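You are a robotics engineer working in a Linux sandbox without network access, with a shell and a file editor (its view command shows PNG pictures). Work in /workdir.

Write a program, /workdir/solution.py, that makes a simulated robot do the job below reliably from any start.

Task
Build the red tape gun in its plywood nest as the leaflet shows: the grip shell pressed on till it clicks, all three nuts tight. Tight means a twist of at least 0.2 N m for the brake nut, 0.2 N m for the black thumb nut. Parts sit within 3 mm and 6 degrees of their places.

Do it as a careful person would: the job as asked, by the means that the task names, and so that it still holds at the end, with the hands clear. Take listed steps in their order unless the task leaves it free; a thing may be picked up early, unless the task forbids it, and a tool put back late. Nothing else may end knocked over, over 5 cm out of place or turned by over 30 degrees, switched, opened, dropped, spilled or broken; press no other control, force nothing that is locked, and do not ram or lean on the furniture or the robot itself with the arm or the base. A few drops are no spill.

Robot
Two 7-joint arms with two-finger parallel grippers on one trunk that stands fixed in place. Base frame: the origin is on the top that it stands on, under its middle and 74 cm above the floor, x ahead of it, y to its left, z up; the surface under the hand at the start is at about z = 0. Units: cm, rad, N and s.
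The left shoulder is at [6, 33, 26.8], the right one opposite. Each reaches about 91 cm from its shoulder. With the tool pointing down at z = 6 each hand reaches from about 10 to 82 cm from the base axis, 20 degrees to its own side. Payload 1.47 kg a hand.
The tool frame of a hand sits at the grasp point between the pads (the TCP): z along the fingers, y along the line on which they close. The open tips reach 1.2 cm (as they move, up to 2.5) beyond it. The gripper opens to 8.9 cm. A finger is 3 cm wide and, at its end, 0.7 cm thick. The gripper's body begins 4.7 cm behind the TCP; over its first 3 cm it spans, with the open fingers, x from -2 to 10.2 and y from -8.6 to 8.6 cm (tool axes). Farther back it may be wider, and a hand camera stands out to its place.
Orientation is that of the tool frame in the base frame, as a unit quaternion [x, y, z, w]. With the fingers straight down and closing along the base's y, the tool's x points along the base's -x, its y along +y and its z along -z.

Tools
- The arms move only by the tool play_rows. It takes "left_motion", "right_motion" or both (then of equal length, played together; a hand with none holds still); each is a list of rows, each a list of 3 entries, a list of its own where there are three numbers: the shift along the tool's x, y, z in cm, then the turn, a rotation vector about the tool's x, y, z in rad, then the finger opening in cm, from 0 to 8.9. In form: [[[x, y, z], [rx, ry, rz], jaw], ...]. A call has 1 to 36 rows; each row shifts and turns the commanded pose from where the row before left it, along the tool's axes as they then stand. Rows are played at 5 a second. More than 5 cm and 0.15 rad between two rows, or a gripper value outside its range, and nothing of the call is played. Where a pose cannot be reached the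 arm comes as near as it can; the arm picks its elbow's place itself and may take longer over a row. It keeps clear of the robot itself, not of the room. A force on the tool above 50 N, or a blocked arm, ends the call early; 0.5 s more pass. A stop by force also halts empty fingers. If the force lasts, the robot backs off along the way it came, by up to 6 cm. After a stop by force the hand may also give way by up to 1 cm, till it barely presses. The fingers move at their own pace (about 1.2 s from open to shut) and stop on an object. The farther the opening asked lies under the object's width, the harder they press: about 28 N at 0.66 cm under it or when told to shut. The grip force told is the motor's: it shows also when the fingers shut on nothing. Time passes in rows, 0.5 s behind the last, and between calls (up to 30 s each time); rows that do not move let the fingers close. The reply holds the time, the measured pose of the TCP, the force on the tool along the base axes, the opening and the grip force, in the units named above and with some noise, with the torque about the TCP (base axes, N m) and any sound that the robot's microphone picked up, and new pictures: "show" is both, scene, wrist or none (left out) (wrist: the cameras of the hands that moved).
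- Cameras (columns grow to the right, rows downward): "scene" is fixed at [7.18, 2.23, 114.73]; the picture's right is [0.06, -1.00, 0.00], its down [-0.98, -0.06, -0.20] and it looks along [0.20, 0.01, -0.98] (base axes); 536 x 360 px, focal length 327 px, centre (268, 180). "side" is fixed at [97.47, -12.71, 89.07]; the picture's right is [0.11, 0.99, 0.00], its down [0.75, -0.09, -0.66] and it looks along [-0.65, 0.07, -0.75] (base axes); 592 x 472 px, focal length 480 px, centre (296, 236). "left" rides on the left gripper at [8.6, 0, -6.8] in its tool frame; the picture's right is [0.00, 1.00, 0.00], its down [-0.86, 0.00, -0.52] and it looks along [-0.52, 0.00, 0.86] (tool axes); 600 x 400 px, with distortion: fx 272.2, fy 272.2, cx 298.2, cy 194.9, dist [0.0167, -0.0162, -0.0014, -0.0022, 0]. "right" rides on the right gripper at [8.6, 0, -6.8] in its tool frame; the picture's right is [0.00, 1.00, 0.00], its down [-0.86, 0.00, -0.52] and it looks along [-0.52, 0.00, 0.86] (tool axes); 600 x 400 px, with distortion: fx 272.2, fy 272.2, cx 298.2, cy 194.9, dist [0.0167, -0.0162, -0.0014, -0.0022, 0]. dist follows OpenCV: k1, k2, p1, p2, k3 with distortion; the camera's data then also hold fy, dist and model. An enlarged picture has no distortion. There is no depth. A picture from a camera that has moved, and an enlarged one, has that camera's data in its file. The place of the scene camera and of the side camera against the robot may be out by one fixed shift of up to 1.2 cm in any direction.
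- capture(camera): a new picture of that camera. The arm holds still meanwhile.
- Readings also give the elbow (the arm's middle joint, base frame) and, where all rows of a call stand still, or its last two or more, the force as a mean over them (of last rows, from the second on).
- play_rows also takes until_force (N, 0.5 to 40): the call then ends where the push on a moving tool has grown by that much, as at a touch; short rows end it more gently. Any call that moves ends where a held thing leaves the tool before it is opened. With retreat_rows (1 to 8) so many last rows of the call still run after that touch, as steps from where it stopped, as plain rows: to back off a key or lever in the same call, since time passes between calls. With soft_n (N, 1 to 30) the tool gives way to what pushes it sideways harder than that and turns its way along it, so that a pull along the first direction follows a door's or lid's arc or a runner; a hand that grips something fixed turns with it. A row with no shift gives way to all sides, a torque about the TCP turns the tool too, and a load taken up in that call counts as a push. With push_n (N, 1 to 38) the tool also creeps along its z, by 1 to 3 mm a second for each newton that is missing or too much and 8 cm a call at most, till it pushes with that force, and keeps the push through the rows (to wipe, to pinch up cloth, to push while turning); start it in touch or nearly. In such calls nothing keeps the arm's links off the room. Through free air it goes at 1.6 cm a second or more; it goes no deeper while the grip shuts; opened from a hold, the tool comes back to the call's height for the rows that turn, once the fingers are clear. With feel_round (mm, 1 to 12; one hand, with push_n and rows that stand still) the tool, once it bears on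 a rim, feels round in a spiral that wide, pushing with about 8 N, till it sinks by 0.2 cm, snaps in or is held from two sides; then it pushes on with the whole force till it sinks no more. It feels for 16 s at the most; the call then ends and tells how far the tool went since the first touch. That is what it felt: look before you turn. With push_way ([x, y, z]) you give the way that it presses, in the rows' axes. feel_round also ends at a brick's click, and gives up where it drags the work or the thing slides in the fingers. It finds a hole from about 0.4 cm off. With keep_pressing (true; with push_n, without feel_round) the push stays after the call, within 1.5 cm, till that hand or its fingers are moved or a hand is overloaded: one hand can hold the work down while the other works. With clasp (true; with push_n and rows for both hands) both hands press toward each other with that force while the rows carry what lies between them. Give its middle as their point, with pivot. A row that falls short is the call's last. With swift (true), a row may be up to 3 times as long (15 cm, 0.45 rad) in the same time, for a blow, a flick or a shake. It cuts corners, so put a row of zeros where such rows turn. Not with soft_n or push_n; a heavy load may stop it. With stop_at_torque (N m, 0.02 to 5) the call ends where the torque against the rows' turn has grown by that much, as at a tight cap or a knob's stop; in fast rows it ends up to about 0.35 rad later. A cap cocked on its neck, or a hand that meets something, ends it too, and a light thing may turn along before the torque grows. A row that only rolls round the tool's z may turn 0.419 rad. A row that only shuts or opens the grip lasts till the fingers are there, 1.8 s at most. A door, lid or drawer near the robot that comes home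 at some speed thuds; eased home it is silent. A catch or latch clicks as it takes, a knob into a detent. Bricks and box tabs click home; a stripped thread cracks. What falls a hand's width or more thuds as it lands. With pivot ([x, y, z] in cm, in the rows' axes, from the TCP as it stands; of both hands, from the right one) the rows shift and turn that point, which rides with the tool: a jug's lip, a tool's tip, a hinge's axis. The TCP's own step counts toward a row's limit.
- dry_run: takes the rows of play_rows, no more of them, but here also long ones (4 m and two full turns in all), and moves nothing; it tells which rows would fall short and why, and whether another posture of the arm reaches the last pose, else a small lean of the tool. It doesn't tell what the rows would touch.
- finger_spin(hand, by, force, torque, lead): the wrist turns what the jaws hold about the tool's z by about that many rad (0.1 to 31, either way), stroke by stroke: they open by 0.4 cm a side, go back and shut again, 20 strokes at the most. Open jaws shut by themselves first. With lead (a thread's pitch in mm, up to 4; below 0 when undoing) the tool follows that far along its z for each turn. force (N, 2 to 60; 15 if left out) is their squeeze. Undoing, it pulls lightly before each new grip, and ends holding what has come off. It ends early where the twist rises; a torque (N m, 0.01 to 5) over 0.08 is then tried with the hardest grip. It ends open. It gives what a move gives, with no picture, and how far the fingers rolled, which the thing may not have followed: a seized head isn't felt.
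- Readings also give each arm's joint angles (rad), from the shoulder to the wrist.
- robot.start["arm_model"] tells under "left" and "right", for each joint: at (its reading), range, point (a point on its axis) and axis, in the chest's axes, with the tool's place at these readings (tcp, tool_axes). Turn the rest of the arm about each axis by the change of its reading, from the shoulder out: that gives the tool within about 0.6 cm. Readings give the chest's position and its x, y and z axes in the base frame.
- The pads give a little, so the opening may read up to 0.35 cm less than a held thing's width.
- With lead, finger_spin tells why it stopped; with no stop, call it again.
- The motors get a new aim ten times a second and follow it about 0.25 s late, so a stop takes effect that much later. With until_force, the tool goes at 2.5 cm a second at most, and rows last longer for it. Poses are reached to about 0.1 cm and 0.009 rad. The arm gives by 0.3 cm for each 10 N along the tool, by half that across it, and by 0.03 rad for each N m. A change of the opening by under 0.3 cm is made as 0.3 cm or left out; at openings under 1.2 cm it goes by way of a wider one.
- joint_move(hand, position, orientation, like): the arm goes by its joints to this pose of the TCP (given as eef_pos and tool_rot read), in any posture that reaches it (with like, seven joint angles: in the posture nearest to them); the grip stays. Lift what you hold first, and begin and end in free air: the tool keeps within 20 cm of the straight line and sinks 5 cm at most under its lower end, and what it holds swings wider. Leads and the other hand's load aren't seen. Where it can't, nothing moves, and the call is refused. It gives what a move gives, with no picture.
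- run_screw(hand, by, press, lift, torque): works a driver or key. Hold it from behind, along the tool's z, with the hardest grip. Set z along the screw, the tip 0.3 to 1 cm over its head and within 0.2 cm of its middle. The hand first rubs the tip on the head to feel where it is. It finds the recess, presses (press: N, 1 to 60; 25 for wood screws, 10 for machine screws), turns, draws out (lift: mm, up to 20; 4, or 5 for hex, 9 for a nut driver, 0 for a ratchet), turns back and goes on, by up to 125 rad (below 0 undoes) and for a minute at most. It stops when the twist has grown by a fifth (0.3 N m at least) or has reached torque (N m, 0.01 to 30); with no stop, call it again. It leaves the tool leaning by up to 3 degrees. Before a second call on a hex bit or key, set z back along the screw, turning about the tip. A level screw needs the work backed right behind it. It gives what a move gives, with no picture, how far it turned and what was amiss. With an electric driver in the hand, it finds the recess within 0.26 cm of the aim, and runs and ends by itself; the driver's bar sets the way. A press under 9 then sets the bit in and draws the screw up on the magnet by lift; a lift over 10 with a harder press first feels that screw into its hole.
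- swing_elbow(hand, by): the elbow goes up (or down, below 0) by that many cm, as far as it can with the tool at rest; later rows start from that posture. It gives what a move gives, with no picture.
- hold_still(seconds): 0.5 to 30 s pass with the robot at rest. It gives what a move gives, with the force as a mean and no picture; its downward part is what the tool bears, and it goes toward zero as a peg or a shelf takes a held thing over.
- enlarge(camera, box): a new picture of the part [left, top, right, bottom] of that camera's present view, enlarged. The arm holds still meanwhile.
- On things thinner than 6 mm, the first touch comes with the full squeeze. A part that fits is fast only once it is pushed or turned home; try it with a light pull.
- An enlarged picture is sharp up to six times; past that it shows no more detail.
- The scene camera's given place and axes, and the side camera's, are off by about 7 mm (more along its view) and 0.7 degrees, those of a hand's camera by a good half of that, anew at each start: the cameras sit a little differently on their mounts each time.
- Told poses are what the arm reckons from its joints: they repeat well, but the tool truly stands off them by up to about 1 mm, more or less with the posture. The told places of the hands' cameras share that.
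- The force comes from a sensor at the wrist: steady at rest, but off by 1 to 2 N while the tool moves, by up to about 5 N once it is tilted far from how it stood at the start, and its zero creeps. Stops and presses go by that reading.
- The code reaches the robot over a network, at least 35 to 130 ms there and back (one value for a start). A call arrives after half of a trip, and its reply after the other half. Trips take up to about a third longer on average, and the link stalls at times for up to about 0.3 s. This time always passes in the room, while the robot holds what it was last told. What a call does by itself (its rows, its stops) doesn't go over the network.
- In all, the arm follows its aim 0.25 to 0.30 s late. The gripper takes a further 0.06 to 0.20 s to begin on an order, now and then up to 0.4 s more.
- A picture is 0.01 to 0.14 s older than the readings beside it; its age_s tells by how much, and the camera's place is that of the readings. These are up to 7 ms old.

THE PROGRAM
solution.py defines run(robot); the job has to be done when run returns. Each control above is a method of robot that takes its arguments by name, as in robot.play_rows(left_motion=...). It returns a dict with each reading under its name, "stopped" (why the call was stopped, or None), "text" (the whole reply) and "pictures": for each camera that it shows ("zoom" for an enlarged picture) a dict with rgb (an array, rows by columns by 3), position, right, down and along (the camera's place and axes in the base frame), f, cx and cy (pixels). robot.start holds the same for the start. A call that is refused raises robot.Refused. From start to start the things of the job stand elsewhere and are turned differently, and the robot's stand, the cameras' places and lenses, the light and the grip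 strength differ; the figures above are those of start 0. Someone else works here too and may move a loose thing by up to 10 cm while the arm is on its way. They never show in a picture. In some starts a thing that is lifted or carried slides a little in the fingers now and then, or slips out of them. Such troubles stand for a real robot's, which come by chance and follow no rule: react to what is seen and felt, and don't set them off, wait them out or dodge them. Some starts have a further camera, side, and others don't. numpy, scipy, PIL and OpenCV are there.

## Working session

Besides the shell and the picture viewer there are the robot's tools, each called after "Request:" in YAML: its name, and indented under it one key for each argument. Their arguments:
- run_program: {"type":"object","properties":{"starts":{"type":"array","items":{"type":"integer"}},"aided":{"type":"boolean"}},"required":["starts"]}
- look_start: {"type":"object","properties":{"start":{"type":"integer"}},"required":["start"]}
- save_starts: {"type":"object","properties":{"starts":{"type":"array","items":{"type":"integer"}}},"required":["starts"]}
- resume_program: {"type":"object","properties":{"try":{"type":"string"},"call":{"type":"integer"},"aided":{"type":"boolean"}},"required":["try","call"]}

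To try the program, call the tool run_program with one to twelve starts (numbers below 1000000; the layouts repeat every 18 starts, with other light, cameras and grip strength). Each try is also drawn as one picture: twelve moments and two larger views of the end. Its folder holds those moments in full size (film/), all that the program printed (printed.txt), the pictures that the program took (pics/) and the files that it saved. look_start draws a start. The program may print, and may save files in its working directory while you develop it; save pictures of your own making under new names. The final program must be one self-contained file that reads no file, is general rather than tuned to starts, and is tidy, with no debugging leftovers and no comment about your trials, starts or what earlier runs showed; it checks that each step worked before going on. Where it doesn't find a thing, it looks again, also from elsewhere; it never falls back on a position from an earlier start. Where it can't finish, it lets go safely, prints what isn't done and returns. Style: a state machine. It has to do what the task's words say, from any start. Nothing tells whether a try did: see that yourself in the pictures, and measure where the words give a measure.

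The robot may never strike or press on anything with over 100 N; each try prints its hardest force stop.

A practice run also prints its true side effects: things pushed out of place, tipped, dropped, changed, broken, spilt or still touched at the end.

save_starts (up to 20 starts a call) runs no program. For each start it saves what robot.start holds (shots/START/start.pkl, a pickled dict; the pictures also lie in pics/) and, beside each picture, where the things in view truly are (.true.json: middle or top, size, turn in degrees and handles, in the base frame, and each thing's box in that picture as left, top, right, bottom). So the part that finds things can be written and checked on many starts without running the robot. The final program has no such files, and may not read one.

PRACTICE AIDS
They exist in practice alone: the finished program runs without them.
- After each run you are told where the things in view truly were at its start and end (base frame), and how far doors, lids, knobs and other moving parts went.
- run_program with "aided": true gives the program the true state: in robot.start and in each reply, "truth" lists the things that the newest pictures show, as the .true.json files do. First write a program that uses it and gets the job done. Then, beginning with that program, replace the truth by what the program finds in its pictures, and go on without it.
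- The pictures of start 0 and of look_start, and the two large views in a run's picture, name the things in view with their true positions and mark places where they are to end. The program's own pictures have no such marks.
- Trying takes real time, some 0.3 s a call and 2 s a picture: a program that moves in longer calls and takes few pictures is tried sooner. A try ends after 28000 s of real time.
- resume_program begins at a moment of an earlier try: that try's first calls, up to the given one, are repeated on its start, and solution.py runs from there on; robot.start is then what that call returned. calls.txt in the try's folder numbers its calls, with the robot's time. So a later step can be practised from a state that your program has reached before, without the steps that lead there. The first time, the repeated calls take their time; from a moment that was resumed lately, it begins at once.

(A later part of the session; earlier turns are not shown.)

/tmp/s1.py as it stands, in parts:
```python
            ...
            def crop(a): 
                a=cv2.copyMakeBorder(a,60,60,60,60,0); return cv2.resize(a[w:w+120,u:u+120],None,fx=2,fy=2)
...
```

View /tmp/ends.png

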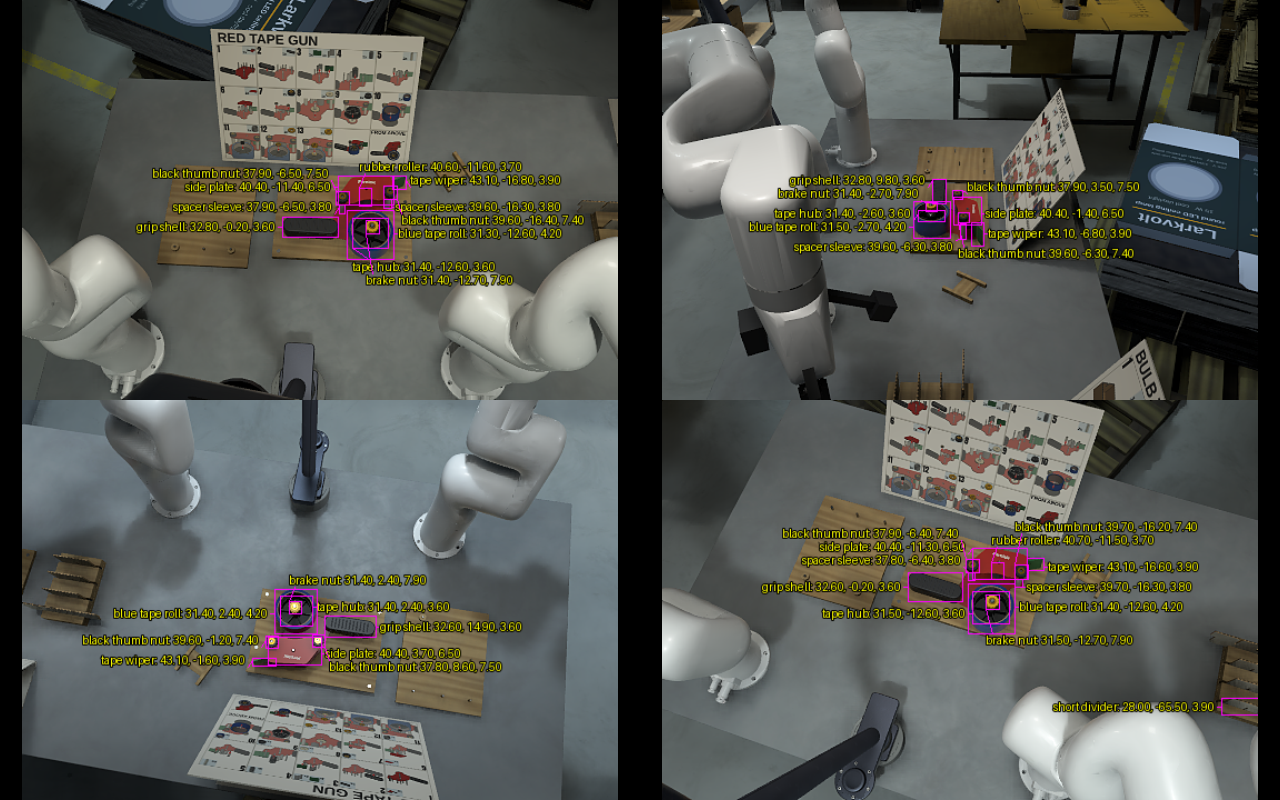

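Request:
run_program:
  starts: [104,105,106,107]
  aided: false

```text
start 104: the program ran to its end; ended at 1631 s after 697 calls; force stops 0; side effects: none; picture: runs/035_start104/film.png
truly, at the start (base frame, cm): brake pad middle [27.5, 58.0, 2.0], turned -90.0 degrees; tape hub middle [20.6, 22.2, 2.0], turned -39.0 degrees; blue tape roll middle [16.7, -2.5, 2.4], turned 32.0 degrees; brake spring middle [17.5, 32.9, 0.6], turned 28.0 degrees; brass washer middle [27.5, 46.2, 2.0], turned -90.0 degrees; tape guide middle [13.5, 57.2, 2.5], turned -107.0 degrees; tape wiper middle [47.7, 67.9, 2.5], turned 26.0 degrees; rubber roller middle [14.3, 41.6, 2.5], turned -66.0 degrees; spacer sleeve middle [34.9, 38.8, 2.6], turned -128.0 degrees; spacer sleeve middle [23.1, 65.1, 2.6], turned 0.0 degrees; side plate middle [42.1, -0.2, 1.4], turned -97.0 degrees; brake nut middle [48.3, 15.4, 0.8], turned -6.0 degrees; black thumb nut middle [13.4, -15.0, 0.8], turned -61.0 degrees; black thumb nut middle [44.1, -12.6, 0.8], turned -122.0 degrees; grip shell middle [34.8, -19.1, 0.9], turned 36.0 degrees; plate rest middle [42.4, -0.3, 0.6], turned -97.0 degrees
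truly, at the end (base frame, cm): brake pad middle [31.5, 17.4, 1.4], turned -167.0 degrees; tape hub middle [31.4, 17.4, 3.6], turned -39.0 degrees; blue tape roll middle [31.4, 17.3, 4.2], turned 63.0 degrees; brake spring middle [31.4, 17.4, 6.2], turned 127.0 degrees; brass washer middle [31.5, 17.4, 7.0], turned -153.0 degrees; tape guide middle [41.2, 20.8, 3.7], turned -90.0 degrees; tape wiper middle [43.1, 13.4, 3.9], turned -90.0 degrees; rubber roller middle [40.7, 18.6, 3.7], turned -140.0 degrees; spacer sleeve middle [37.9, 23.6, 3.8], turned -172.0 degrees; spacer sleeve middle [39.6, 13.8, 3.8], turned -30.0 degrees; side plate middle [40.4, 18.7, 6.5], turned -90.0 degrees; brake nut middle [31.4, 17.4, 7.9], turned 113.0 degrees; black thumb nut middle [39.6, 13.8, 7.4], turned -39.0 degrees; black thumb nut middle [37.8, 23.6, 7.5], turned -117.0 degrees; grip shell middle [32.6, 29.9, 3.6], turned -90.0 degrees; blue candle bulb box middle [25.5, -79.5, 5.0], turned -94.0 degrees
The tape gun is built.

start 105: the program ran to its end; ended at 1717 s after 754 calls; force stops 0; side effects: none; picture: runs/035_start105/film.png
truly, at the start (base frame, cm): brake pad middle [27.5, 15.4, 2.0], turned -93.0 degrees; tape hub middle [35.0, -41.1, 2.0], turned -105.0 degrees; blue tape roll middle [11.2, -47.3, 2.4], turned 95.0 degrees; brass washer middle [26.8, 3.6, 2.0], turned -93.0 degrees; tape guide middle [21.2, -15.6, 2.5], turned -119.0 degrees; tape wiper middle [10.4, 7.8, 2.5], turned -95.0 degrees; rubber roller middle [30.6, 9.0, 3.5], turned 176.0 degrees; spacer sleeve middle [39.1, 16.6, 3.6], turned -118.0 degrees; spacer sleeve middle [21.6, -10.5, 2.6], turned -98.0 degrees; side plate middle [46.5, -44.5, 1.4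], turned -87.0 degrees; brake nut middle [34.9, -59.7, 0.8], turned -77.0 degrees; black thumb nut middle [43.3, -54.7, 0.8], turned 18.0 degrees; black thumb nut middle [25.0, -33.4, 0.8], turned -126.0 degrees; grip shell middle [60.7, -52.2, 0.9], turned 38.0 degrees; tape gun leaflet middle [59.8, -10.4, 13.3], turned -88.0 degrees; plate rest middle [46.8, -44.6, 0.6], turned -87.0 degrees
truly, at the end (base frame, cm): brake pad middle [31.6, -22.8, 1.4], turned -107.0 degrees; tape hub middle [31.6, -22.7, 3.6], turned -76.0 degrees; blue tape roll middle [31.7, -22.7, 4.2], turned 157.0 degrees; brake spring middle [31.5, -22.8, 6.2], turned 105.0 degrees; brass washer middle [31.6, -22.8, 7.0], turned -138.0 degrees; tape guide middle [41.2, -19.2, 3.7], turned -89.0 degrees; tape wiper middle [43.2, -26.7, 3.9], turned -89.0 degrees; rubber roller middle [40.8, -21.5, 3.7], turned 90.0 degrees; spacer sleeve middle [39.7, -26.3, 3.8], turned -163.0 degrees; spacer sleeve middle [37.9, -16.5, 3.8], turned 145.0 degrees; side plate middle [40.4, -21.3, 6.5], turned -90.0 degrees; brake nut middle [31.5, -22.8, 7.9], turned 176.0 degrees; black thumb nut middle [37.9, -16.5, 7.5], turned 51.0 degrees; black thumb nut middle [39.8, -26.3, 7.4], turned -114.0 degrees; grip shell middle [32.6, -10.3, 3.6], turned 91.0 degrees; short divider middle [28.0, -75.5, 3.9], turned -90.0 degrees
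The tape gun is built.

start 106: the program ran to its end; ended at 2633 s after 1163 calls; force stops 0; side effects: none; picture: runs/035_start106/film.png
truly, at the start (base frame, cm): brake pad middle [23.6, 39.6, 2.0], turned -93.0 degrees; tape hub middle [15.1, 3.3, 2.0], turned -113.0 degrees; blue tape roll middle [3.1, -14.7, 2.4], turned -147.0 degrees; brass washer middle [23.0, 27.8, 2.0], turned -93.0 degrees; tape guide middle [27.5, 32.7, 3.5], turned -178.0 degrees; tape wiper middle [45.3, 31.9, 0.9], turned 63.0 degrees; rubber roller middle [52.7, 35.9, 2.5], turned -124.0 degrees; spacer sleeve middle [43.0, 15.8, 2.6], turned -81.0 degrees; spacer sleeve middle [17.3, 17.4, 2.6], turned -154.0 degrees; side plate middle [33.9, -24.4, 1.4], turned -59.0 degrees; brake nut middle [42.8, -7.1, 0.8], turned 50.0 degrees; black thumb nut middle [20.1, -42.5, 0.8], turned 29.0 degrees; black thumb nut middle [25.6, -13.4, 0.8], turned 117.0 degrees; grip shell middle [18.0, -30.6, 0.9], turned -172.0 degrees; tape gun leaflet middle [56.4, 8.0, 13.3], turned -90.0 degrees; tape gun frame middle [31.5, 4.1, 5.0], turned -90.0 degrees
truly, at the end (base frame, cm): brake pad middle [26.4, -2.7, 1.4], turned -124.0 degrees; tape hub middle [26.5, -2.8, 3.6], turned -99.0 degrees; blue tape roll middle [26.4, -2.8, 4.2], turned -72.0 degrees; brake spring middle [26.5, -2.7, 6.2], turned 149.0 degrees; brass washer middle [26.4, -2.8, 7.0], turned -116.0 degrees; tape guide middle [36.2, 0.6, 3.7], turned -90.0 degrees; tape wiper middle [38.1, -6.8, 3.9], turned -90.0 degrees; rubber roller middle [35.7, -1.6, 3.7], turned -167.0 degrees; spacer sleeve middle [34.7, -6.4, 3.8], turned -157.0 degrees; spacer sleeve middle [32.9, 3.4, 3.8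], turned -166.0 degrees; side plate middle [35.4, -1.5, 6.5], turned -90.0 degrees; brake nut middle [26.5, -2.8, 7.9], turned -85.0 degrees; black thumb nut middle [32.9, 3.4, 7.5], turned 27.0 degrees; black thumb nut middle [34.7, -6.4, 7.4], turned -161.0 degrees; grip shell middle [27.7, 9.7, 3.6], turned 90.0 degrees; brown bulb tray middle [29.0, -80.5, 4.0], turned -90.0 degrees
Trouble in carry: the right arm was stopped on its way: stopped in row 4 (right hand): the held thing left the tool; the commanded pose is now the measured one
Trouble in carry: the right arm was stopped on its way: stopped in row 11 (right hand): the held thing left the tool; the commanded pose is now the measured one
Trouble in carry: the right arm was stopped on its way: stopped in row 14 (right hand): the held thing left the tool; the commanded pose is now the measured one
Trouble in set_down: the right arm was stopped on its way: stopped in row 13 (right hand): the held thing left the tool; the commanded pose is now the measured one
The tape gun is built.

start 107: the program ran to its end; ended at 1752 s after 814 calls; force stops 0; side effects: none; picture: runs/035_start107/film.png
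truly, at the start (base frame, cm): brake pad middle [27.5, 38.0, 2.0], turned -90.0 degrees; tape hub middle [31.9, -29.2, 2.0], turned -12.0 degrees; blue tape roll middle [16.7, 7.0, 2.4], turned 111.0 degrees; brake spring middle [20.8, 32.7, 0.6], turned 168.0 degrees; brass washer middle [27.5, 26.2, 2.0], turned -90.0 degrees; tape guide middle [26.6, 44.9, 2.5], turned -40.0 degrees; tape wiper middle [48.2, 18.1, 2.5], turned -99.0 degrees; rubber roller middle [48.6, 47.3, 2.5], turned -89.0 degrees; spacer sleeve middle [21.3, 43.8, 2.6], turned 26.0 degrees; spacer sleeve middle [39.6, 29.3, 3.6], turned 74.0 degrees; side plate middle [48.5, -22.9, 1.4], turned -126.0 degrees; brake nut middle [31.2, -21.0, 0.8], turned -90.0 degrees; black thumb nut middle [19.3, -25.5, 0.8], turned -42.0 degrees; black thumb nut middle [52.6, -35.0, 0.8], turned 159.0 degrees; grip shell middle [33.7, -40.8, 0.9], turned -156.0 degrees; tape gun frame middle [36.5, 4.1, 5.0], turned -90.0 degrees
truly, at the end (base frame, cm): brake pad middle [31.5, -2.7, 1.4], turned -166.0 degrees; tape hub middle [31.5, -2.7, 3.6], turned 18.0 degrees; blue tape roll middle [31.5, -2.7, 4.2], turned 81.0 degrees; brake spring middle [31.5, -2.7, 6.2], turned -118.0 degrees; brass washer middle [31.5, -2.7, 7.0], turned -122.0 degrees; tape guide middle [41.3, 0.6, 3.7], turned -91.0 degrees; tape wiper middle [43.1, -6.8, 3.9], turned -90.0 degrees; rubber roller middle [40.6, -1.6, 3.7], turned -150.0 degrees; spacer sleeve middle [38.0, 3.4, 3.8], turned 176.0 degrees; spacer sleeve middle [39.6, -6.3, 3.8], turned 105.0 degrees; side plate middle [40.4, -1.4, 6.5], turned -91.0 degrees; brake nut middle [31.5, -2.7, 7.9], turned -100.0 degrees; black thumb nut middle [37.9, 3.4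, 7.5], turned -84.0 degrees; black thumb nut middle [39.6, -6.4, 7.4], turned -176.0 degrees; grip shell middle [32.8, 9.8, 3.6], turned -91.0 degrees; brown bulb tray middle [34.0, -80.5, 4.0], turned -90.0 degrees
The tape gun is built.
```

```bash
cd /workdir; md5sum solution.py; python - <<'E'
from PIL import Image
ims=[Image.open(f'runs/035_start{s}/film.png').crop((0,600,640,1000)) for s in (104,105,106,107)]
o=Image.new('RGB',(1280,800))
for i,m in enumerate(ims): o.paste(m,(640*(i%2),400*(i//2)))
o.save('/tmp/ends.png')
E
```

```text
8c16fb61e8f353b09d8daf4bff8ea201  solution.py
```

View /tmp/ends.png

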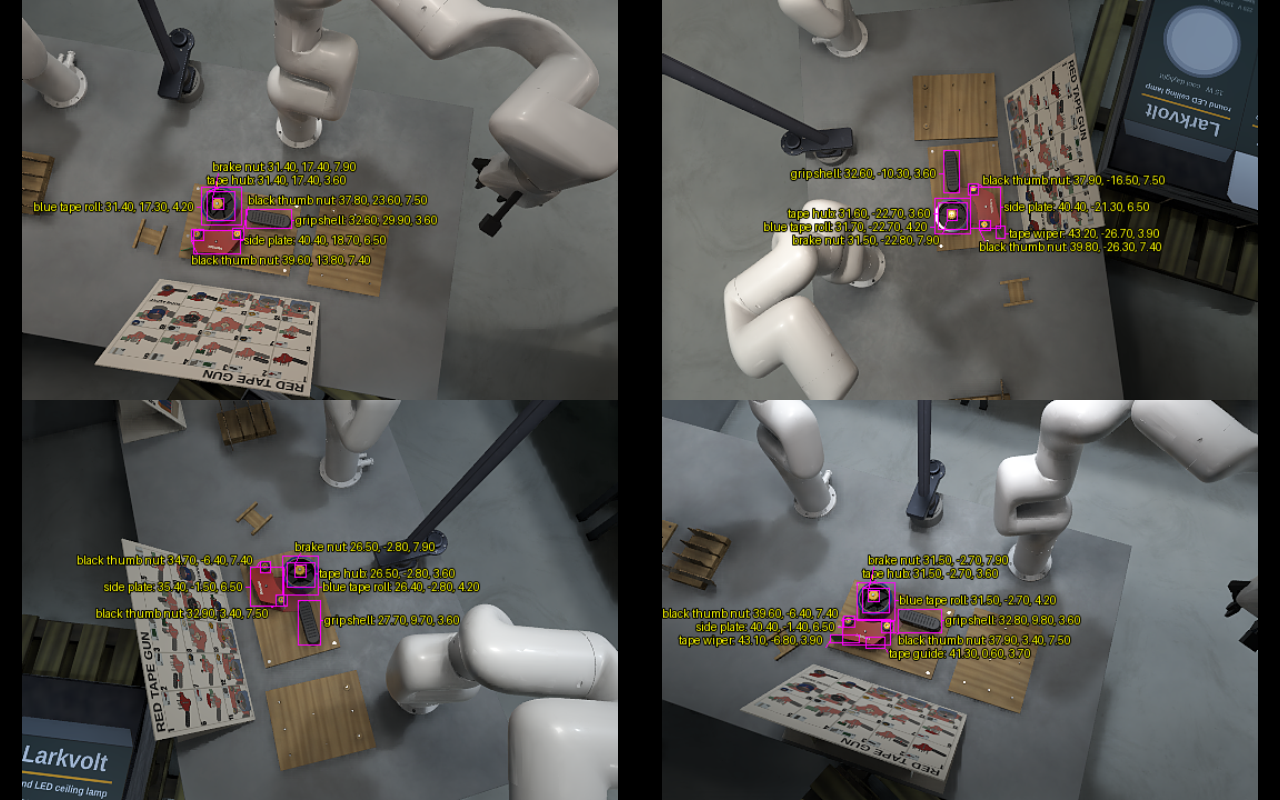

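Request:
run_program:
  starts: [108,109,110,111]
  aided: false

```text
start 108: the program ran to its end; ended at 1764 s after 758 calls; force stops 0; side effects: none; picture: runs/036_start108/film.png
truly, at the start (base frame, cm): brake pad middle [27.5, 23.0, 2.0], turned -90.0 degrees; tape hub middle [18.5, -22.3, 2.0], turned 118.0 degrees; blue tape roll middle [25.2, -52.4, 2.4], turned -86.0 degrees; brass washer middle [27.5, 11.2, 2.0], turned -90.0 degrees; tape guide middle [22.2, -7.6, 2.5], turned 26.0 degrees; tape wiper middle [63.6, 25.7, 2.5], turned 176.0 degrees; rubber roller middle [47.8, -19.3, 2.5], turned -171.0 degrees; spacer sleeve middle [39.5, 29.0, 2.6], turned 145.0 degrees; spacer sleeve middle [22.2, -1.5, 2.6], turned -153.0 degrees; side plate middle [42.0, -35.4, 1.4], turned -105.0 degrees; brake nut middle [51.0, -50.6, 0.8], turned -79.0 degrees; black thumb nut middle [37.2, -55.4, 0.8], turned -158.0 degrees; black thumb nut middle [15.7, -45.7, 0.8], turned -65.0 degrees; grip shell middle [27.6, -35.7, 0.9], turned -155.0 degrees; tape gun leaflet middle [62.2, -5.0, 13.3], turned -90.0 degrees; peg board middle [35.8, 17.0, 1.2], turned -90.0 degrees
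truly, at the end (base frame, cm): brake pad middle [31.5, -17.6, 1.4], turned -135.0 degrees; tape hub middle [31.5, -17.6, 3.6], turned 38.0 degrees; blue tape roll middle [31.5, -17.6, 4.2], turned 4.0 degrees; brake spring middle [31.5, -17.7, 6.2], turned 102.0 degrees; brass washer middle [31.5, -17.6, 7.0], turned -122.0 degrees; tape guide middle [41.1, -14.3, 3.7], turned -90.0 degrees; tape wiper middle [43.2, -21.6, 3.9], turned -90.0 degrees; rubber roller middle [40.7, -16.5, 3.7], turned -143.0 degrees; spacer sleeve middle [39.7, -21.2, 3.8], turned 23.0 degrees; spacer sleeve middle [37.8, -11.4, 3.8], turned -93.0 degrees; side plate middle [40.4, -16.3, 6.5], turned -90.0 degrees; brake nut middle [31.5, -17.7, 7.9], turned -54.0 degrees; black thumb nut middle [39.7, -21.2, 7.4], turned 157.0 degrees; black thumb nut middle [37.9, -11.4, 7.5], turned -88.0 degrees; grip shell middle [32.6, -5.2, 3.6], turned -90.0 degrees; short divider middle [28.0, -70.5, 3.9], turned -90.0 degrees
The tape gun is built.

start 109: the program ran to its end; ended at 1700 s after 718 calls; force stops 0; side effects: none; picture: runs/036_start109/film.png
truly, at the start (base frame, cm): brake pad middle [16.6, 18.2, 2.0], turned -91.0 degrees; tape hub middle [27.0, -44.6, 2.0], turned 173.0 degrees; blue tape roll middle [11.6, -50.3, 2.4], turned -98.0 degrees; brake spring middle [43.3, 1.4, 0.6], turned -105.0 degrees; brass washer middle [16.4, 6.4, 2.0], turned -91.0 degrees; tape guide middle [30.7, 15.3, 3.5], turned 130.0 degrees; tape wiper middle [47.5, 12.1, 2.5], turned -175.0 degrees; rubber roller middle [24.8, 2.8, 3.5], turned -81.0 degrees; spacer sleeve middle [39.9, 24.6, 2.6], turned 43.0 degrees; spacer sleeve middle [41.9, 19.3, 2.6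], turned 94.0 degrees; side plate middle [44.2, -43.8, 1.4], turned -96.0 degrees; brake nut middle [22.9, -26.6, 0.8], turned -147.0 degrees; black thumb nut middle [21.9, -34.6, 0.8], turned -35.0 degrees; black thumb nut middle [47.8, -21.5, 0.8], turned -60.0 degrees; grip shell middle [33.1, -58.0, 0.9], turned -81.0 degrees; tape gun frame middle [36.4, -15.9, 5.0], turned -90.0 degrees
truly, at the end (base frame, cm): brake pad middle [31.5, -22.6, 1.4], turned -167.0 degrees; tape hub middle [31.5, -22.7, 3.6], turned -140.0 degrees; blue tape roll middle [31.5, -22.7, 4.2], turned -83.0 degrees; brake spring middle [31.5, -22.7, 6.2], turned -79.0 degrees; brass washer middle [31.5, -22.6, 7.0], turned -152.0 degrees; tape guide middle [41.2, -19.3, 3.7], turned -90.0 degrees; tape wiper middle [43.2, -26.6, 3.9], turned -90.0 degrees; rubber roller middle [40.8, -21.4, 3.7], turned -172.0 degrees; spacer sleeve middle [39.7, -26.2, 3.8], turned -63.0 degrees; spacer sleeve middle [37.8, -16.4, 3.8], turned -25.0 degrees; side plate middle [40.4, -21.2, 6.5], turned -89.0 degrees; brake nut middle [31.5, -22.7, 7.9], turned 128.0 degrees; black thumb nut middle [39.7, -26.2, 7.4], turned -24.0 degrees; black thumb nut middle [37.9, -16.4, 7.5], turned 140.0 degrees; grip shell middle [32.6, -10.1, 3.6], turned 90.0 degrees; short divider middle [28.0, -75.5, 3.9], turned -90.0 degrees
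The tape gun is built.

start 110: the program ran to its end; ended at 2077 s after 885 calls; force stops 0; side effects: none; picture: runs/036_start110/film.png
truly, at the start (base frame, cm): brake pad middle [28.7, 36.9, 2.0], turned -91.0 degrees; tape hub middle [24.0, -20.4, 2.0], turned -94.0 degrees; blue tape roll middle [22.6, -35.1, 2.4], turned -84.0 degrees; brake spring middle [37.2, 30.1, 1.6], turned 155.0 degrees; brass washer middle [28.4, 25.1, 2.0], turned -91.0 degrees; tape guide middle [48.9, 44.9, 2.5], turned -17.0 degrees; tape wiper middle [36.4, 21.4, 3.5], turned 169.0 degrees; rubber roller middle [21.3, 17.5, 2.5], turned -70.0 degrees; spacer sleeve middle [31.6, 26.6, 3.6], turned 12.0 degrees; spacer sleeve middle [16.1, 21.8, 2.6], turned -119.0 degrees; side plate middle [40.6, -22.9, 1.4], turned -67.0 degrees; brake nut middle [58.6, -20.0, 0.8], turned -5.0 degrees; black thumb nut middle [58.9, -25.3, 0.8], turned 21.0 degrees; black thumb nut middle [23.8, -11.8, 0.8], turned -27.0 degrees; grip shell middle [38.2, -40.8, 0.9], turned 10.0 degrees; tape gun leaflet middle [60.2, 11.6, 13.3], turned -90.0 degrees
truly, at the end (base frame, cm): brake pad middle [31.4, -2.7, 1.4], turned -166.0 degrees; tape hub middle [31.4, -2.8, 3.6], turned -80.0 degrees; blue tape roll middle [31.5, -2.8, 4.2], turned 65.0 degrees; brake spring middle [31.5, -2.7, 6.2], turned 122.0 degrees; brass washer middle [31.5, -2.8, 7.0], turned -139.0 degrees; tape guide middle [41.2, 0.5, 3.7], turned -91.0 degrees; tape wiper middle [43.1, -6.8, 3.9], turned -91.0 degrees; rubber roller middle [40.7, -1.6, 3.7], turned -70.0 degrees; spacer sleeve middle [39.6, -6.4, 3.8], turned -94.0 degrees; spacer sleeve middle [37.9, 3.5, 3.8], turned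 -90.0 degrees; side plate middle [40.3, -1.4, 6.5], turned -90.0 degrees; brake nut middle [31.4, -2.7, 7.9], turned 5.0 degrees; black thumb nut middle [37.9, 3.4, 7.5], turned 34.0 degrees; black thumb nut middle [39.6, -6.4, 7.4], turned -41.0 degrees; grip shell middle [32.8, 9.8, 3.6], turned 89.0 degrees; brown bulb tray middle [34.0, -80.5, 4.0], turned -90.0 degrees
The tape gun is built.

start 111: the program ran to its end; ended at 1703 s after 713 calls; force stops 0; side effects: none; picture: runs/036_start111/film.png
truly, at the start (base frame, cm): brake pad middle [28.2, 15.8, 2.0], turned -89.0 degrees; tape hub middle [21.3, -19.6, 2.0], turned 127.0 degrees; blue tape roll middle [13.4, -49.8, 2.4], turned -42.0 degrees; brake spring middle [33.5, 12.6, 1.6], turned -98.0 degrees; brass washer middle [28.5, 4.0, 2.0], turned -89.0 degrees; tape guide middle [28.8, 24.0, 2.5], turned -43.0 degrees; tape wiper middle [17.4, -7.7, 2.5], turned 0.0 degrees; rubber roller middle [14.3, 3.7, 2.5], turned 153.0 degrees; spacer sleeve middle [23.3, -8.4, 2.6], turned 135.0 degrees; spacer sleeve middle [51.0, 7.9, 0.6], turned 91.0 degrees; side plate middle [44.7, -40.9, 1.4], turned -90.0 degrees; brake nut middle [37.8, -36.7, 0.8], turned -111.0 degrees; black thumb nut middle [55.2, -41.9, 0.8], turned -166.0 degrees; black thumb nut middle [41.3, -51.4, 0.8], turned -97.0 degrees; grip shell middle [55.4, -54.6, 0.9], turned 127.0 degrees; tape gun frame middle [36.4, -15.9, 5.0], turned -90.0 degrees
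truly, at the end (base frame, cm): brake pad middle [31.5, -22.7, 1.4], turned -133.0 degrees; tape hub middle [31.4, -22.7, 3.6], turned 111.0 degrees; blue tape roll middle [31.5, -22.6, 4.2], turned -27.0 degrees; brake spring middle [31.5, -22.6, 6.2], turned -114.0 degrees; brass washer middle [31.5, -22.6, 7.0], turned -128.0 degrees; tape guide middle [41.1, -19.3, 3.7], turned -90.0 degrees; tape wiper middle [43.1, -26.6, 3.9], turned -91.0 degrees; rubber roller middle [40.6, -21.4, 3.7], turned 92.0 degrees; spacer sleeve middle [37.8, -16.4, 3.8], turned 31.0 degrees; spacer sleeve middle [39.6, -26.2, 3.8], turned 8.0 degrees; side plate middle [40.4, -21.3, 6.5], turned -90.0 degrees; brake nut middle [31.5, -22.6, 7.9], turned -114.0 degrees; black thumb nut middle [37.8, -16.4, 7.5], turned -145.0 degrees; black thumb nut middle [39.7, -26.2, 7.4], turned -85.0 degrees; grip shell middle [32.6, -10.1, 3.6], turned -90.0 degrees; short divider middle [28.0, -75.5, 3.9], turned -90.0 degrees
The tape gun is built.
```

```bash
cd /workdir; md5sum solution.py; python - <<'E'
from PIL import Image
ims=[Image.open(f'runs/036_start{s}/film.png').crop((0,600,640,1000)) for s in (108,109,110,111)]
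o=Image.new('RGB',(1280,800))
for i,m in enumerate(ims): o.paste(m,(640*(i%2),400*(i//2)))
o.save('/tmp/ends.png')
E
```

```text
8c16fb61e8f353b09d8daf4bff8ea201  solution.py
```

View /tmp/ends.png

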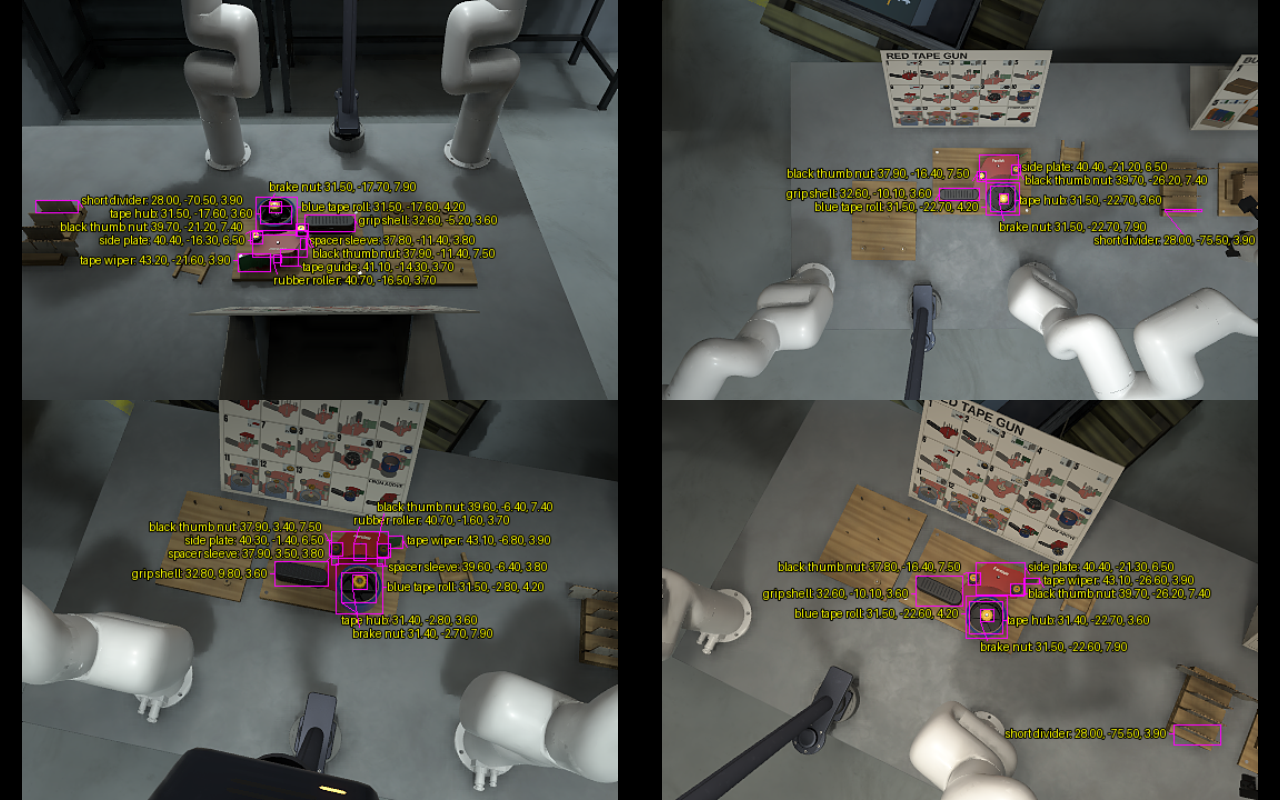

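Request:
run_program:
  starts: [112,113,114]
  aided: false

```text
start 112: the program ran to its end; ended at 2126 s after 947 calls; force stops 0; side effects: none; picture: runs/037_start112/film.png
truly, at the start (base frame, cm): brake pad middle [27.5, 38.0, 2.0], turned -90.0 degrees; tape hub middle [18.2, 11.4, 2.0], turned 42.0 degrees; blue tape roll middle [21.0, -10.1, 2.4], turned -86.0 degrees; brake spring middle [18.9, 23.3, 0.6], turned 153.0 degrees; brass washer middle [27.5, 26.2, 2.0], turned -90.0 degrees; tape guide middle [16.7, 45.1, 2.5], turned 69.0 degrees; tape wiper middle [33.3, 30.8, 3.5], turned -19.0 degrees; rubber roller middle [30.3, 19.4, 2.5], turned -25.0 degrees; spacer sleeve middle [41.5, 32.2, 3.6], turned -13.0 degrees; spacer sleeve middle [49.6, 19.9, 2.6], turned 53.0 degrees; side plate middle [43.9, -24.5, 1.4], turned -92.0 degrees; brake nut middle [36.5, -15.2, 0.8], turned -145.0 degrees; black thumb nut middle [57.1, -25.0, 0.8], turned -102.0 degrees; black thumb nut middle [25.0, -30.3, 0.8], turned -75.0 degrees; grip shell middle [36.6, -38.4, 0.9], turned 70.0 degrees; peg board middle [35.8, 32.0, 1.2], turned -90.0 degrees
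truly, at the end (base frame, cm): brake pad middle [31.4, -2.7, 1.4], turned -166.0 degrees; tape hub middle [31.5, -2.6, 3.6], turned 11.0 degrees; blue tape roll middle [31.5, -2.7, 4.2], turned -87.0 degrees; brake spring middle [31.4, -2.7, 6.2], turned 119.0 degrees; brass washer middle [31.4, -2.7, 7.0], turned -138.0 degrees; tape guide middle [41.2, 0.6, 3.7], turned -91.0 degrees; tape wiper middle [43.1, -6.8, 3.9], turned -90.0 degrees; rubber roller middle [40.6, -1.6, 3.7], turned -46.0 degrees; spacer sleeve middle [39.6, -6.4, 3.8], turned 16.0 degrees; spacer sleeve middle [37.9, 3.5, 3.8], turned 67.0 degrees; side plate middle [40.4, -1.5, 6.5], turned -90.0 degrees; brake nut middle [31.4, -2.7, 7.9], turned -175.0 degrees; black thumb nut middle [37.9, 3.5, 7.5], turned -85.0 degrees; black thumb nut middle [39.6, -6.3, 7.4], turned -56.0 degrees; grip shell middle [32.8, 9.8, 3.6], turned 89.0 degrees; brown bulb tray middle [34.0, -80.5, 4.0], turned -90.0 degrees
Trouble in carry: the left arm was stopped on its way: stopped in row 17 (left hand): the held thing left the tool; the commanded pose is now the measured one
The tape gun is built.

start 113: the program ran to its end; ended at 1734 s after 733 calls; force stops 0; side effects: none; picture: runs/037_start113/film.png
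truly, at the start (base frame, cm): brake pad middle [29.7, 17.8, 2.0], turned -89.0 degrees; tape hub middle [21.5, -31.8, 2.0], turned 73.0 degrees; blue tape roll middle [16.9, -52.2, 2.4], turned -33.0 degrees; brake spring middle [23.7, 6.0, 0.6], turned 142.0 degrees; brass washer middle [29.9, 6.0, 2.0], turned -89.0 degrees; tape guide middle [47.7, 25.2, 2.5], turned 175.0 degrees; tape wiper middle [9.5, -8.0, 2.5], turned -111.0 degrees; rubber roller middle [12.1, 5.9, 2.5], turned -150.0 degrees; spacer sleeve middle [44.2, 8.5, 3.6], turned -139.0 degrees; spacer sleeve middle [49.4, 9.1, 3.6], turned -72.0 degrees; side plate middle [45.7, -40.5, 1.4], turned -102.0 degrees; brake nut middle [44.8, -57.5, 0.8], turned -177.0 degrees; black thumb nut middle [33.7, -60.3, 0.8], turned -117.0 degrees; black thumb nut middle [27.2, -41.5, 0.8], turned -165.0 degrees; grip shell middle [58.0, -55.4, 0.9], turned -13.0 degrees; peg board middle [38.1, 12.0, 1.2], turned -89.0 degrees
truly, at the end (base frame, cm): brake pad middle [31.5, -22.7, 1.4], turned -134.0 degrees; tape hub middle [31.4, -22.7, 3.6], turned 86.0 degrees; blue tape roll middle [31.5, -22.6, 4.2], turned 12.0 degrees; brake spring middle [31.5, -22.6, 6.2], turned 79.0 degrees; brass washer middle [31.5, -22.6, 7.0], turned -130.0 degrees; tape guide middle [41.1, -19.3, 3.7], turned -90.0 degrees; tape wiper middle [43.1, -26.6, 3.9], turned -91.0 degrees; rubber roller middle [40.7, -21.4, 3.7], turned -150.0 degrees; spacer sleeve middle [39.7, -26.2, 3.8], turned -170.0 degrees; spacer sleeve middle [37.8, -16.4, 3.8], turned -161.0 degrees; side plate middle [40.4, -21.3, 6.5], turned -90.0 degrees; brake nut middle [31.5, -22.6, 7.9], turned -156.0 degrees; black thumb nut middle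 [39.7, -26.2, 7.4], turned -144.0 degrees; black thumb nut middle [37.9, -16.4, 7.5], turned -146.0 degrees; grip shell middle [32.6, -10.1, 3.6], turned 90.0 degrees; short divider middle [28.0, -75.5, 3.9], turned -90.0 degrees
The tape gun is built.

start 114: the program ran to its end; ended at 919 s after 3514 calls; force stops 0; side effects: none; picture: runs/037_start114/film.png
truly, at the start (base frame, cm): brake pad middle [28.4, 18.0, 2.0], turned -97.0 degrees; tape hub middle [22.8, -36.1, 2.0], turned 101.0 degrees; blue tape roll middle [21.7, -61.7, 2.4], turned -30.0 degrees; brake spring middle [45.4, 16.3, 1.6], turned 0.0 degrees; brass washer middle [27.0, 6.2, 2.0], turned -97.0 degrees; tape guide middle [14.3, 27.7, 2.5], turned -4.0 degrees; tape wiper middle [45.1, 8.4, 3.5], turned 52.0 degrees; rubber roller middle [56.7, 23.0, 2.5], turned -6.0 degrees; spacer sleeve middle [12.6, 16.6, 2.6], turned 10.0 degrees; spacer sleeve middle [42.1, -1.9, 1.8], turned -137.0 degrees; side plate middle [44.4, -44.5, 1.4], turned -96.0 degrees; brake nut middle [49.8, -58.3, 0.8], turned 50.0 degrees; black thumb nut middle [21.5, -18.4, 0.8], turned 39.0 degrees; black thumb nut middle [42.1, -55.2, 0.8], turned 31.0 degrees; grip shell middle [60.3, -46.0, 0.9], turned 77.0 degrees; tape gun leaflet middle [60.1, -12.8, 13.3], turned -90.0 degrees
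truly, at the end (base frame, cm): brake pad middle [28.4, 18.0, 2.0], turned -97.0 degrees; tape hub middle [22.8, -36.1, 2.0], turned 101.0 degrees; blue tape roll middle [21.7, -61.7, 2.4], turned -30.0 degrees; brake spring middle [45.4, 16.3, 1.6], turned 0.0 degrees; brass washer middle [27.0, 6.2, 2.0], turned -97.0 degrees; tape guide middle [14.2, 27.6, 2.5], turned -6.0 degrees; tape wiper middle [43.1, -26.8, 3.9], turned -90.0 degrees; rubber roller middle [56.7, 23.0, 2.5], turned -6.0 degrees; spacer sleeve middle [12.6, 16.6, 2.6], turned 10.0 degrees; spacer sleeve middle [42.1, -1.9, 1.8], turned -137.0 degrees; side plate middle [44.4, -44.5, 1.4], turned -96.0 degrees; brake nut middle [49.8, -58.3, 0.8], turned 50.0 degrees; black thumb nut middle [21.5, -18.4, 0.8], turned 39.0 degrees; black thumb nut middle [42.1, -55.2, 0.8], turned 31.0 degrees; grip shell middle [32.8, -10.1, 3.6], turned -90.0 degrees; peg board middle [35.9, 11.0, 1.2], turned -97.0 degrees
Trouble in grasp: the left arm was stopped on its way: left hand out of reach, approached as far as the arm can: row 1 (row 1: the arm would meet the robot's body; short by 0.8 cm and 0.0 rad)
Trouble in set_down: there is no free spot for the tape guide
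Trouble in set_down: there is no free spot for the tape guide
Trouble in set_down: there is no free spot for the tape guide
Trouble in set_down: there is no free spot for the tape guide
Trouble in set_down: there is no free spot for the tape guide
Trouble in set_down: there is no free spot for the tape guide
Trouble in set_down: there is no free spot for the tape guide
Trouble in set_down: there is no free spot for the tape guide
Trouble in give_up: the left arm was stopped on its way: left hand out of reach, approached as far as the arm can: row 1 (row 1: the arm would meet the robot's body; short by 0.7 cm and 0.0 rad)
Trouble in finish: the left arm found no way to its rest
Not done, still to fit: tape guide, rubber roller, spacer sleeve, spacer sleeve, side plate, black thumb nut, black thumb nut, brake pad, tape hub, tape roll, brake spring, brass washer, brake nut.
```

Request:
run_program:
  starts: [115,116,117]
  aided: false

```text
start 115: the program ran to its end; ended at 2246 s after 978 calls; force stops 0; side effects: none; picture: runs/038_start115/film.png
truly, at the start (base frame, cm): brake pad middle [20.1, 46.5, 2.0], turned -92.0 degrees; tape hub middle [16.4, 9.7, 2.0], turned -147.0 degrees; blue tape roll middle [7.1, -20.8, 2.4], turned 91.0 degrees; brake spring middle [43.0, 31.0, 0.6], turned -155.0 degrees; brass washer middle [19.7, 34.7, 2.0], turned -92.0 degrees; tape guide middle [21.7, 24.3, 2.5], turned -110.0 degrees; tape wiper middle [25.9, 33.9, 3.5], turned -153.0 degrees; rubber roller middle [38.9, 36.6, 3.5], turned -40.0 degrees; spacer sleeve middle [46.5, 48.8, 2.6], turned -75.0 degrees; spacer sleeve middle [42.7, 41.7, 0.6], turned -92.0 degrees; side plate middle [44.8, -9.3, 1.4], turned -77.0 degrees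; brake nut middle [20.4, -1.6, 0.8], turned 165.0 degrees; black thumb nut middle [25.1, -23.7, 0.8], turned -106.0 degrees; black thumb nut middle [6.5, -7.9, 0.8], turned 160.0 degrees; grip shell middle [40.2, -28.4, 0.9], turned 62.0 degrees; tape gun leaflet middle [61.7, 18.8, 13.3], turned -89.0 degrees
truly, at the end (base frame, cm): brake pad middle [31.5, 7.4, 1.4], turned 162.0 degrees; tape hub middle [31.4, 7.4, 3.6], turned -122.0 degrees; blue tape roll middle [31.5, 7.4, 4.2], turned 167.0 degrees; brake spring middle [31.5, 7.4, 6.2], turned 162.0 degrees; brass washer middle [31.4, 7.4, 7.0], turned 5.0 degrees; tape guide middle [41.2, 10.7, 3.7], turned -90.0 degrees; tape wiper middle [43.1, 3.3, 3.9], turned -90.0 degrees; rubber roller middle [40.7, 8.5, 3.7], turned -77.0 degrees; spacer sleeve middle [37.9, 13.6, 3.8], turned -117.0 degrees; spacer sleeve middle [39.6, 3.7, 3.8], turned 10.0 degrees; side plate middle [40.3, 8.7, 6.5], turned -90.0 degrees; brake nut middle [31.4, 7.4, 7.9], turned 156.0 degrees; black thumb nut middle [39.6, 3.7, 7.4], turned -126.0 degrees; black thumb nut middle [37.9, 13.5, 7.5], turned 156.0 degrees; grip shell middle [32.7, 19.9, 3.6], turned 89.0 degrees; blue candle bulb box middle [25.5, -89.5, 5.0], turned -94.0 degrees
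Trouble in locate: the left arm was stopped on its way: left hand out of reach, approached as far as the arm can: row 1 (row 1: the arm would meet the robot's body; short by 3.9 cm and 0.0 rad)
Trouble in carry: the left arm was stopped on its way: stopped in row 10 (left hand): the held thing left the tool; the commanded pose is now the measured one
The tape gun is built.

start 116: the program ran to its end; ended at 2196 s after 1014 calls; force stops 0; side effects: none; picture: runs/038_start116/film.png
truly, at the start (base frame, cm): brake pad middle [22.0, 73.3, 2.0], turned -91.0 degrees; tape hub middle [18.1, 16.9, 2.0], turned 17.0 degrees; blue tape roll middle [-1.5, 13.3, 2.4], turned -139.0 degrees; brake spring middle [46.0, 83.2, 0.6], turned 10.0 degrees; brass washer middle [21.7, 61.5, 2.0], turned -91.0 degrees; tape guide middle [13.2, 69.9, 2.5], turned 86.0 degrees; tape wiper middle [39.3, 55.6, 1.7], turned 141.0 degrees; rubber roller middle [17.6, 44.7, 2.5], turned 161.0 degrees; spacer sleeve middle [12.8, 45.0, 2.6], turned -39.0 degrees; spacer sleeve middle [44.1, 68.9, 2.6], turned 170.0 degrees; side plate middle [29.6, 12.5, 1.4], turned -98.0 degrees; brake nut middle [38.1, 16.6, 0.8], turned 9.0 degrees; black thumb nut middle [15.9, -2.6, 0.8], turned -45.0 degrees; black thumb nut middle [48.4, 2.4, 0.8], turned -17.0 degrees; grip shell middle [30.9, -4.3, 0.9], turned 137.0 degrees; plate rest middle [29.9, 12.3, 0.6], turned -98.0 degrees
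truly, at the end (base frame, cm): brake pad middle [26.4, 32.3, 1.4], turned -160.0 degrees; tape hub middle [26.5, 32.3, 3.6], turned 20.0 degrees; blue tape roll middle [26.5, 32.2, 4.2], turned 143.0 degrees; brake spring middle [26.5, 32.3, 6.2], turned -39.0 degrees; brass washer middle [26.5, 32.2, 7.0], turned -148.0 degrees; tape guide middle [36.2, 35.6, 3.7], turned -90.0 degrees; tape wiper middle [38.1, 28.2, 3.9], turned -90.0 degrees; rubber roller middle [35.7, 33.4, 3.7], turned 117.0 degrees; spacer sleeve middle [34.6, 28.7, 3.8], turned -93.0 degrees; spacer sleeve middle [32.9, 38.5, 3.8], turned 115.0 degrees; side plate middle [35.4, 33.6, 6.5], turned -90.0 degrees; brake nut middle [26.4, 32.3, 7.9], turned 5.0 degrees; black thumb nut middle [32.9, 38.5, 7.5], turned 24.0 degrees; black thumb nut middle [34.6, 28.6, 7.4], turned -25.0 degrees; grip shell middle [27.8, 44.8, 3.6], turned -91.0 degrees; blue candle bulb box middle [20.5, -64.5, 5.0], turned -94.0 degrees
Trouble in grasp: the left arm was stopped on its way: stopped in row 5 (left hand): the held thing left the tool; the commanded pose is now the measured one
Trouble in grasp: the left arm was stopped on its way: stopped in row 6 (left hand): the held thing left the tool; the commanded pose is now the measured one
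Trouble in grasp: the right arm was stopped on its way: stopped in row 6 (right hand): the held thing left the tool; the commanded pose is now the measured one
The tape gun is built.

start 117: the program ran to its end; ended at 2038 s after 1091 calls; force stops 0; side effects: none; picture: runs/038_start117/film.png
truly, at the start (base frame, cm): brake pad middle [22.5, 28.0, 2.0], turned -90.0 degrees; tape hub middle [22.4, -31.9, 2.0], turned -64.0 degrees; blue tape roll middle [9.5, -50.0, 2.4], turned 147.0 degrees; brake spring middle [28.6, 20.4, 1.6], turned -122.0 degrees; brass washer middle [22.5, 16.2, 2.0], turned -90.0 degrees; tape guide middle [28.6, 38.8, 2.5], turned 40.0 degrees; tape wiper middle [30.5, 15.2, 3.5], turned 32.0 degrees; rubber roller middle [6.6, 6.3, 2.5], turned 83.0 degrees; spacer sleeve middle [46.4, 26.9, 2.6], turned 84.0 degrees; spacer sleeve middle [20.9, 20.6, 3.6], turned -14.0 degrees; side plate middle [38.8, -34.8, 1.4], turned -73.0 degrees; brake nut middle [-0.3, -22.9, 0.8], turned 17.0 degrees; black thumb nut middle [20.6, -44.4, 0.8], turned 48.0 degrees; black thumb nut middle [6.9, -20.6, 0.8], turned 160.0 degrees; grip shell middle [57.2, -33.5, 0.9], turned -80.0 degrees; peg board middle [30.8, 22.0, 1.2], turned -90.0 degrees
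truly, at the end (base frame, cm): brake pad middle [26.4, -12.6, 1.4], turned -118.0 degrees; tape hub middle [26.5, -12.6, 3.6], turned -19.0 degrees; blue tape roll middle [26.5, -12.7, 4.2], turned -170.0 degrees; brake spring middle [26.4, -12.7, 6.2], turned 140.0 degrees; brass washer middle [26.5, -12.7, 7.0], turned -122.0 degrees; tape guide middle [36.2, -9.4, 3.7], turned -90.0 degrees; tape wiper middle [38.1, -16.8, 3.9], turned -90.0 degrees; rubber roller middle [35.7, -11.6, 3.7], turned 111.0 degrees; spacer sleeve middle [32.9, -6.5, 3.8], turned 54.0 degrees; spacer sleeve middle [34.6, -16.3, 3.8], turned -77.0 degrees; side plate middle [35.4, -11.4, 6.5], turned -90.0 degrees; brake nut middle [26.5, -12.7, 7.9], turned 51.0 degrees; black thumb nut middle [34.6, -16.3, 7.4], turned 66.0 degrees; black thumb nut middle [32.9, -6.5, 7.5], turned 3.0 degrees; grip shell middle [27.8, -0.2, 3.6], turned 89.0 degrees; short divider middle [23.0, -65.5, 3.9], turned -90.0 degrees
Trouble in drag: no hand can take the brake nut
The tape gun is built.
```

```bash
cd /workdir; md5sum solution.py; awk '{print $4}' runs/037_start114/calls.txt | uniq -c | tail -32; grep -n -v dry_run runs/037_start114/calls.txt | tail -45 | cut -d: -f2 | tr '\n' ';'; ls runs/037_start114/pics | tail -8; ls runs/037_start114/film
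```

```text
8c16fb61e8f353b09d8daf4bff8ea201  solution.py
      1 enlarge
      5 play_rows
      1 enlarge
    356 dry_run
      1 play_rows
      1 enlarge
    356 dry_run
      1 play_rows
      1 enlarge
    359 dry_run
      1 play_rows
      1 enlarge
    356 dry_run
      1 play_rows
      1 enlarge
    356 dry_run
      1 play_rows
      1 enlarge
    356 dry_run
      1 play_rows
      1 enlarge
    356 dry_run
      1 play_rows
      1 enlarge
    356 dry_run
      1 play_rows
      1 enlarge
    356 dry_run
      3 play_rows
     16 dry_run
      1 play_rows
     16 dry_run
211 454.1 s play_rows;212 455.2 s play_rows;213 455.3 s enlarge;214 455.5 s enlarge;215 456.6 s play_rows;216 458.9 s play_rows;217 459.0 s enlarge;218 462.1 s play_rows;219 463.4 s play_rows;220 465.2 s play_rows;222 467.0 s play_rows;223 467.1 s enlarge;225 470.9 s play_rows;226 471.0 s enlarge;244 479.1 s play_rows;246 483.9 s play_rows;247 484.0 s enlarge;248 485.1 s play_rows;249 485.2 s enlarge;250 486.3 s play_rows;251 489.5 s play_rows;252 491.7 s play_rows;253 492.6 s play_rows;254 493.4 s play_rows;255 493.5 s enlarge;612 542.5 s play_rows;613 542.6 s enlarge;970 589.1 s play_rows;971 589.2 s enlarge;1331 635.9 s play_rows;1332 636.0 s enlarge;1689 682.0 s play_rows;1690 682.0 s enlarge;2047 728.4 s play_rows;2048 728.5 s enlarge;2405 774.9 s play_rows;2406 775.0 s enlarge;2763 821.2 s play_rows;2764 821.3 s enlarge;3121 867.0 s play_rows;3122 867.1 s enlarge;3479 912.6 s play_rows;3480 913.9 s play_rows;3481 914.7 s play_rows;3498 917.5 s play_rows;283_zoom.json
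283_zoom.png
290_zoom.json
290_zoom.png
3168_zoom.json
3168_zoom.png
649_zoom.json
649_zoom.png
00_0s.png
01_29s.png
02_65s.png
03_110s.png
04_145s.png
05_188s.png
06_265s.png
07_371s.png
08_465s.png
09_636s.png
10_781s.png
11_919s.png
```

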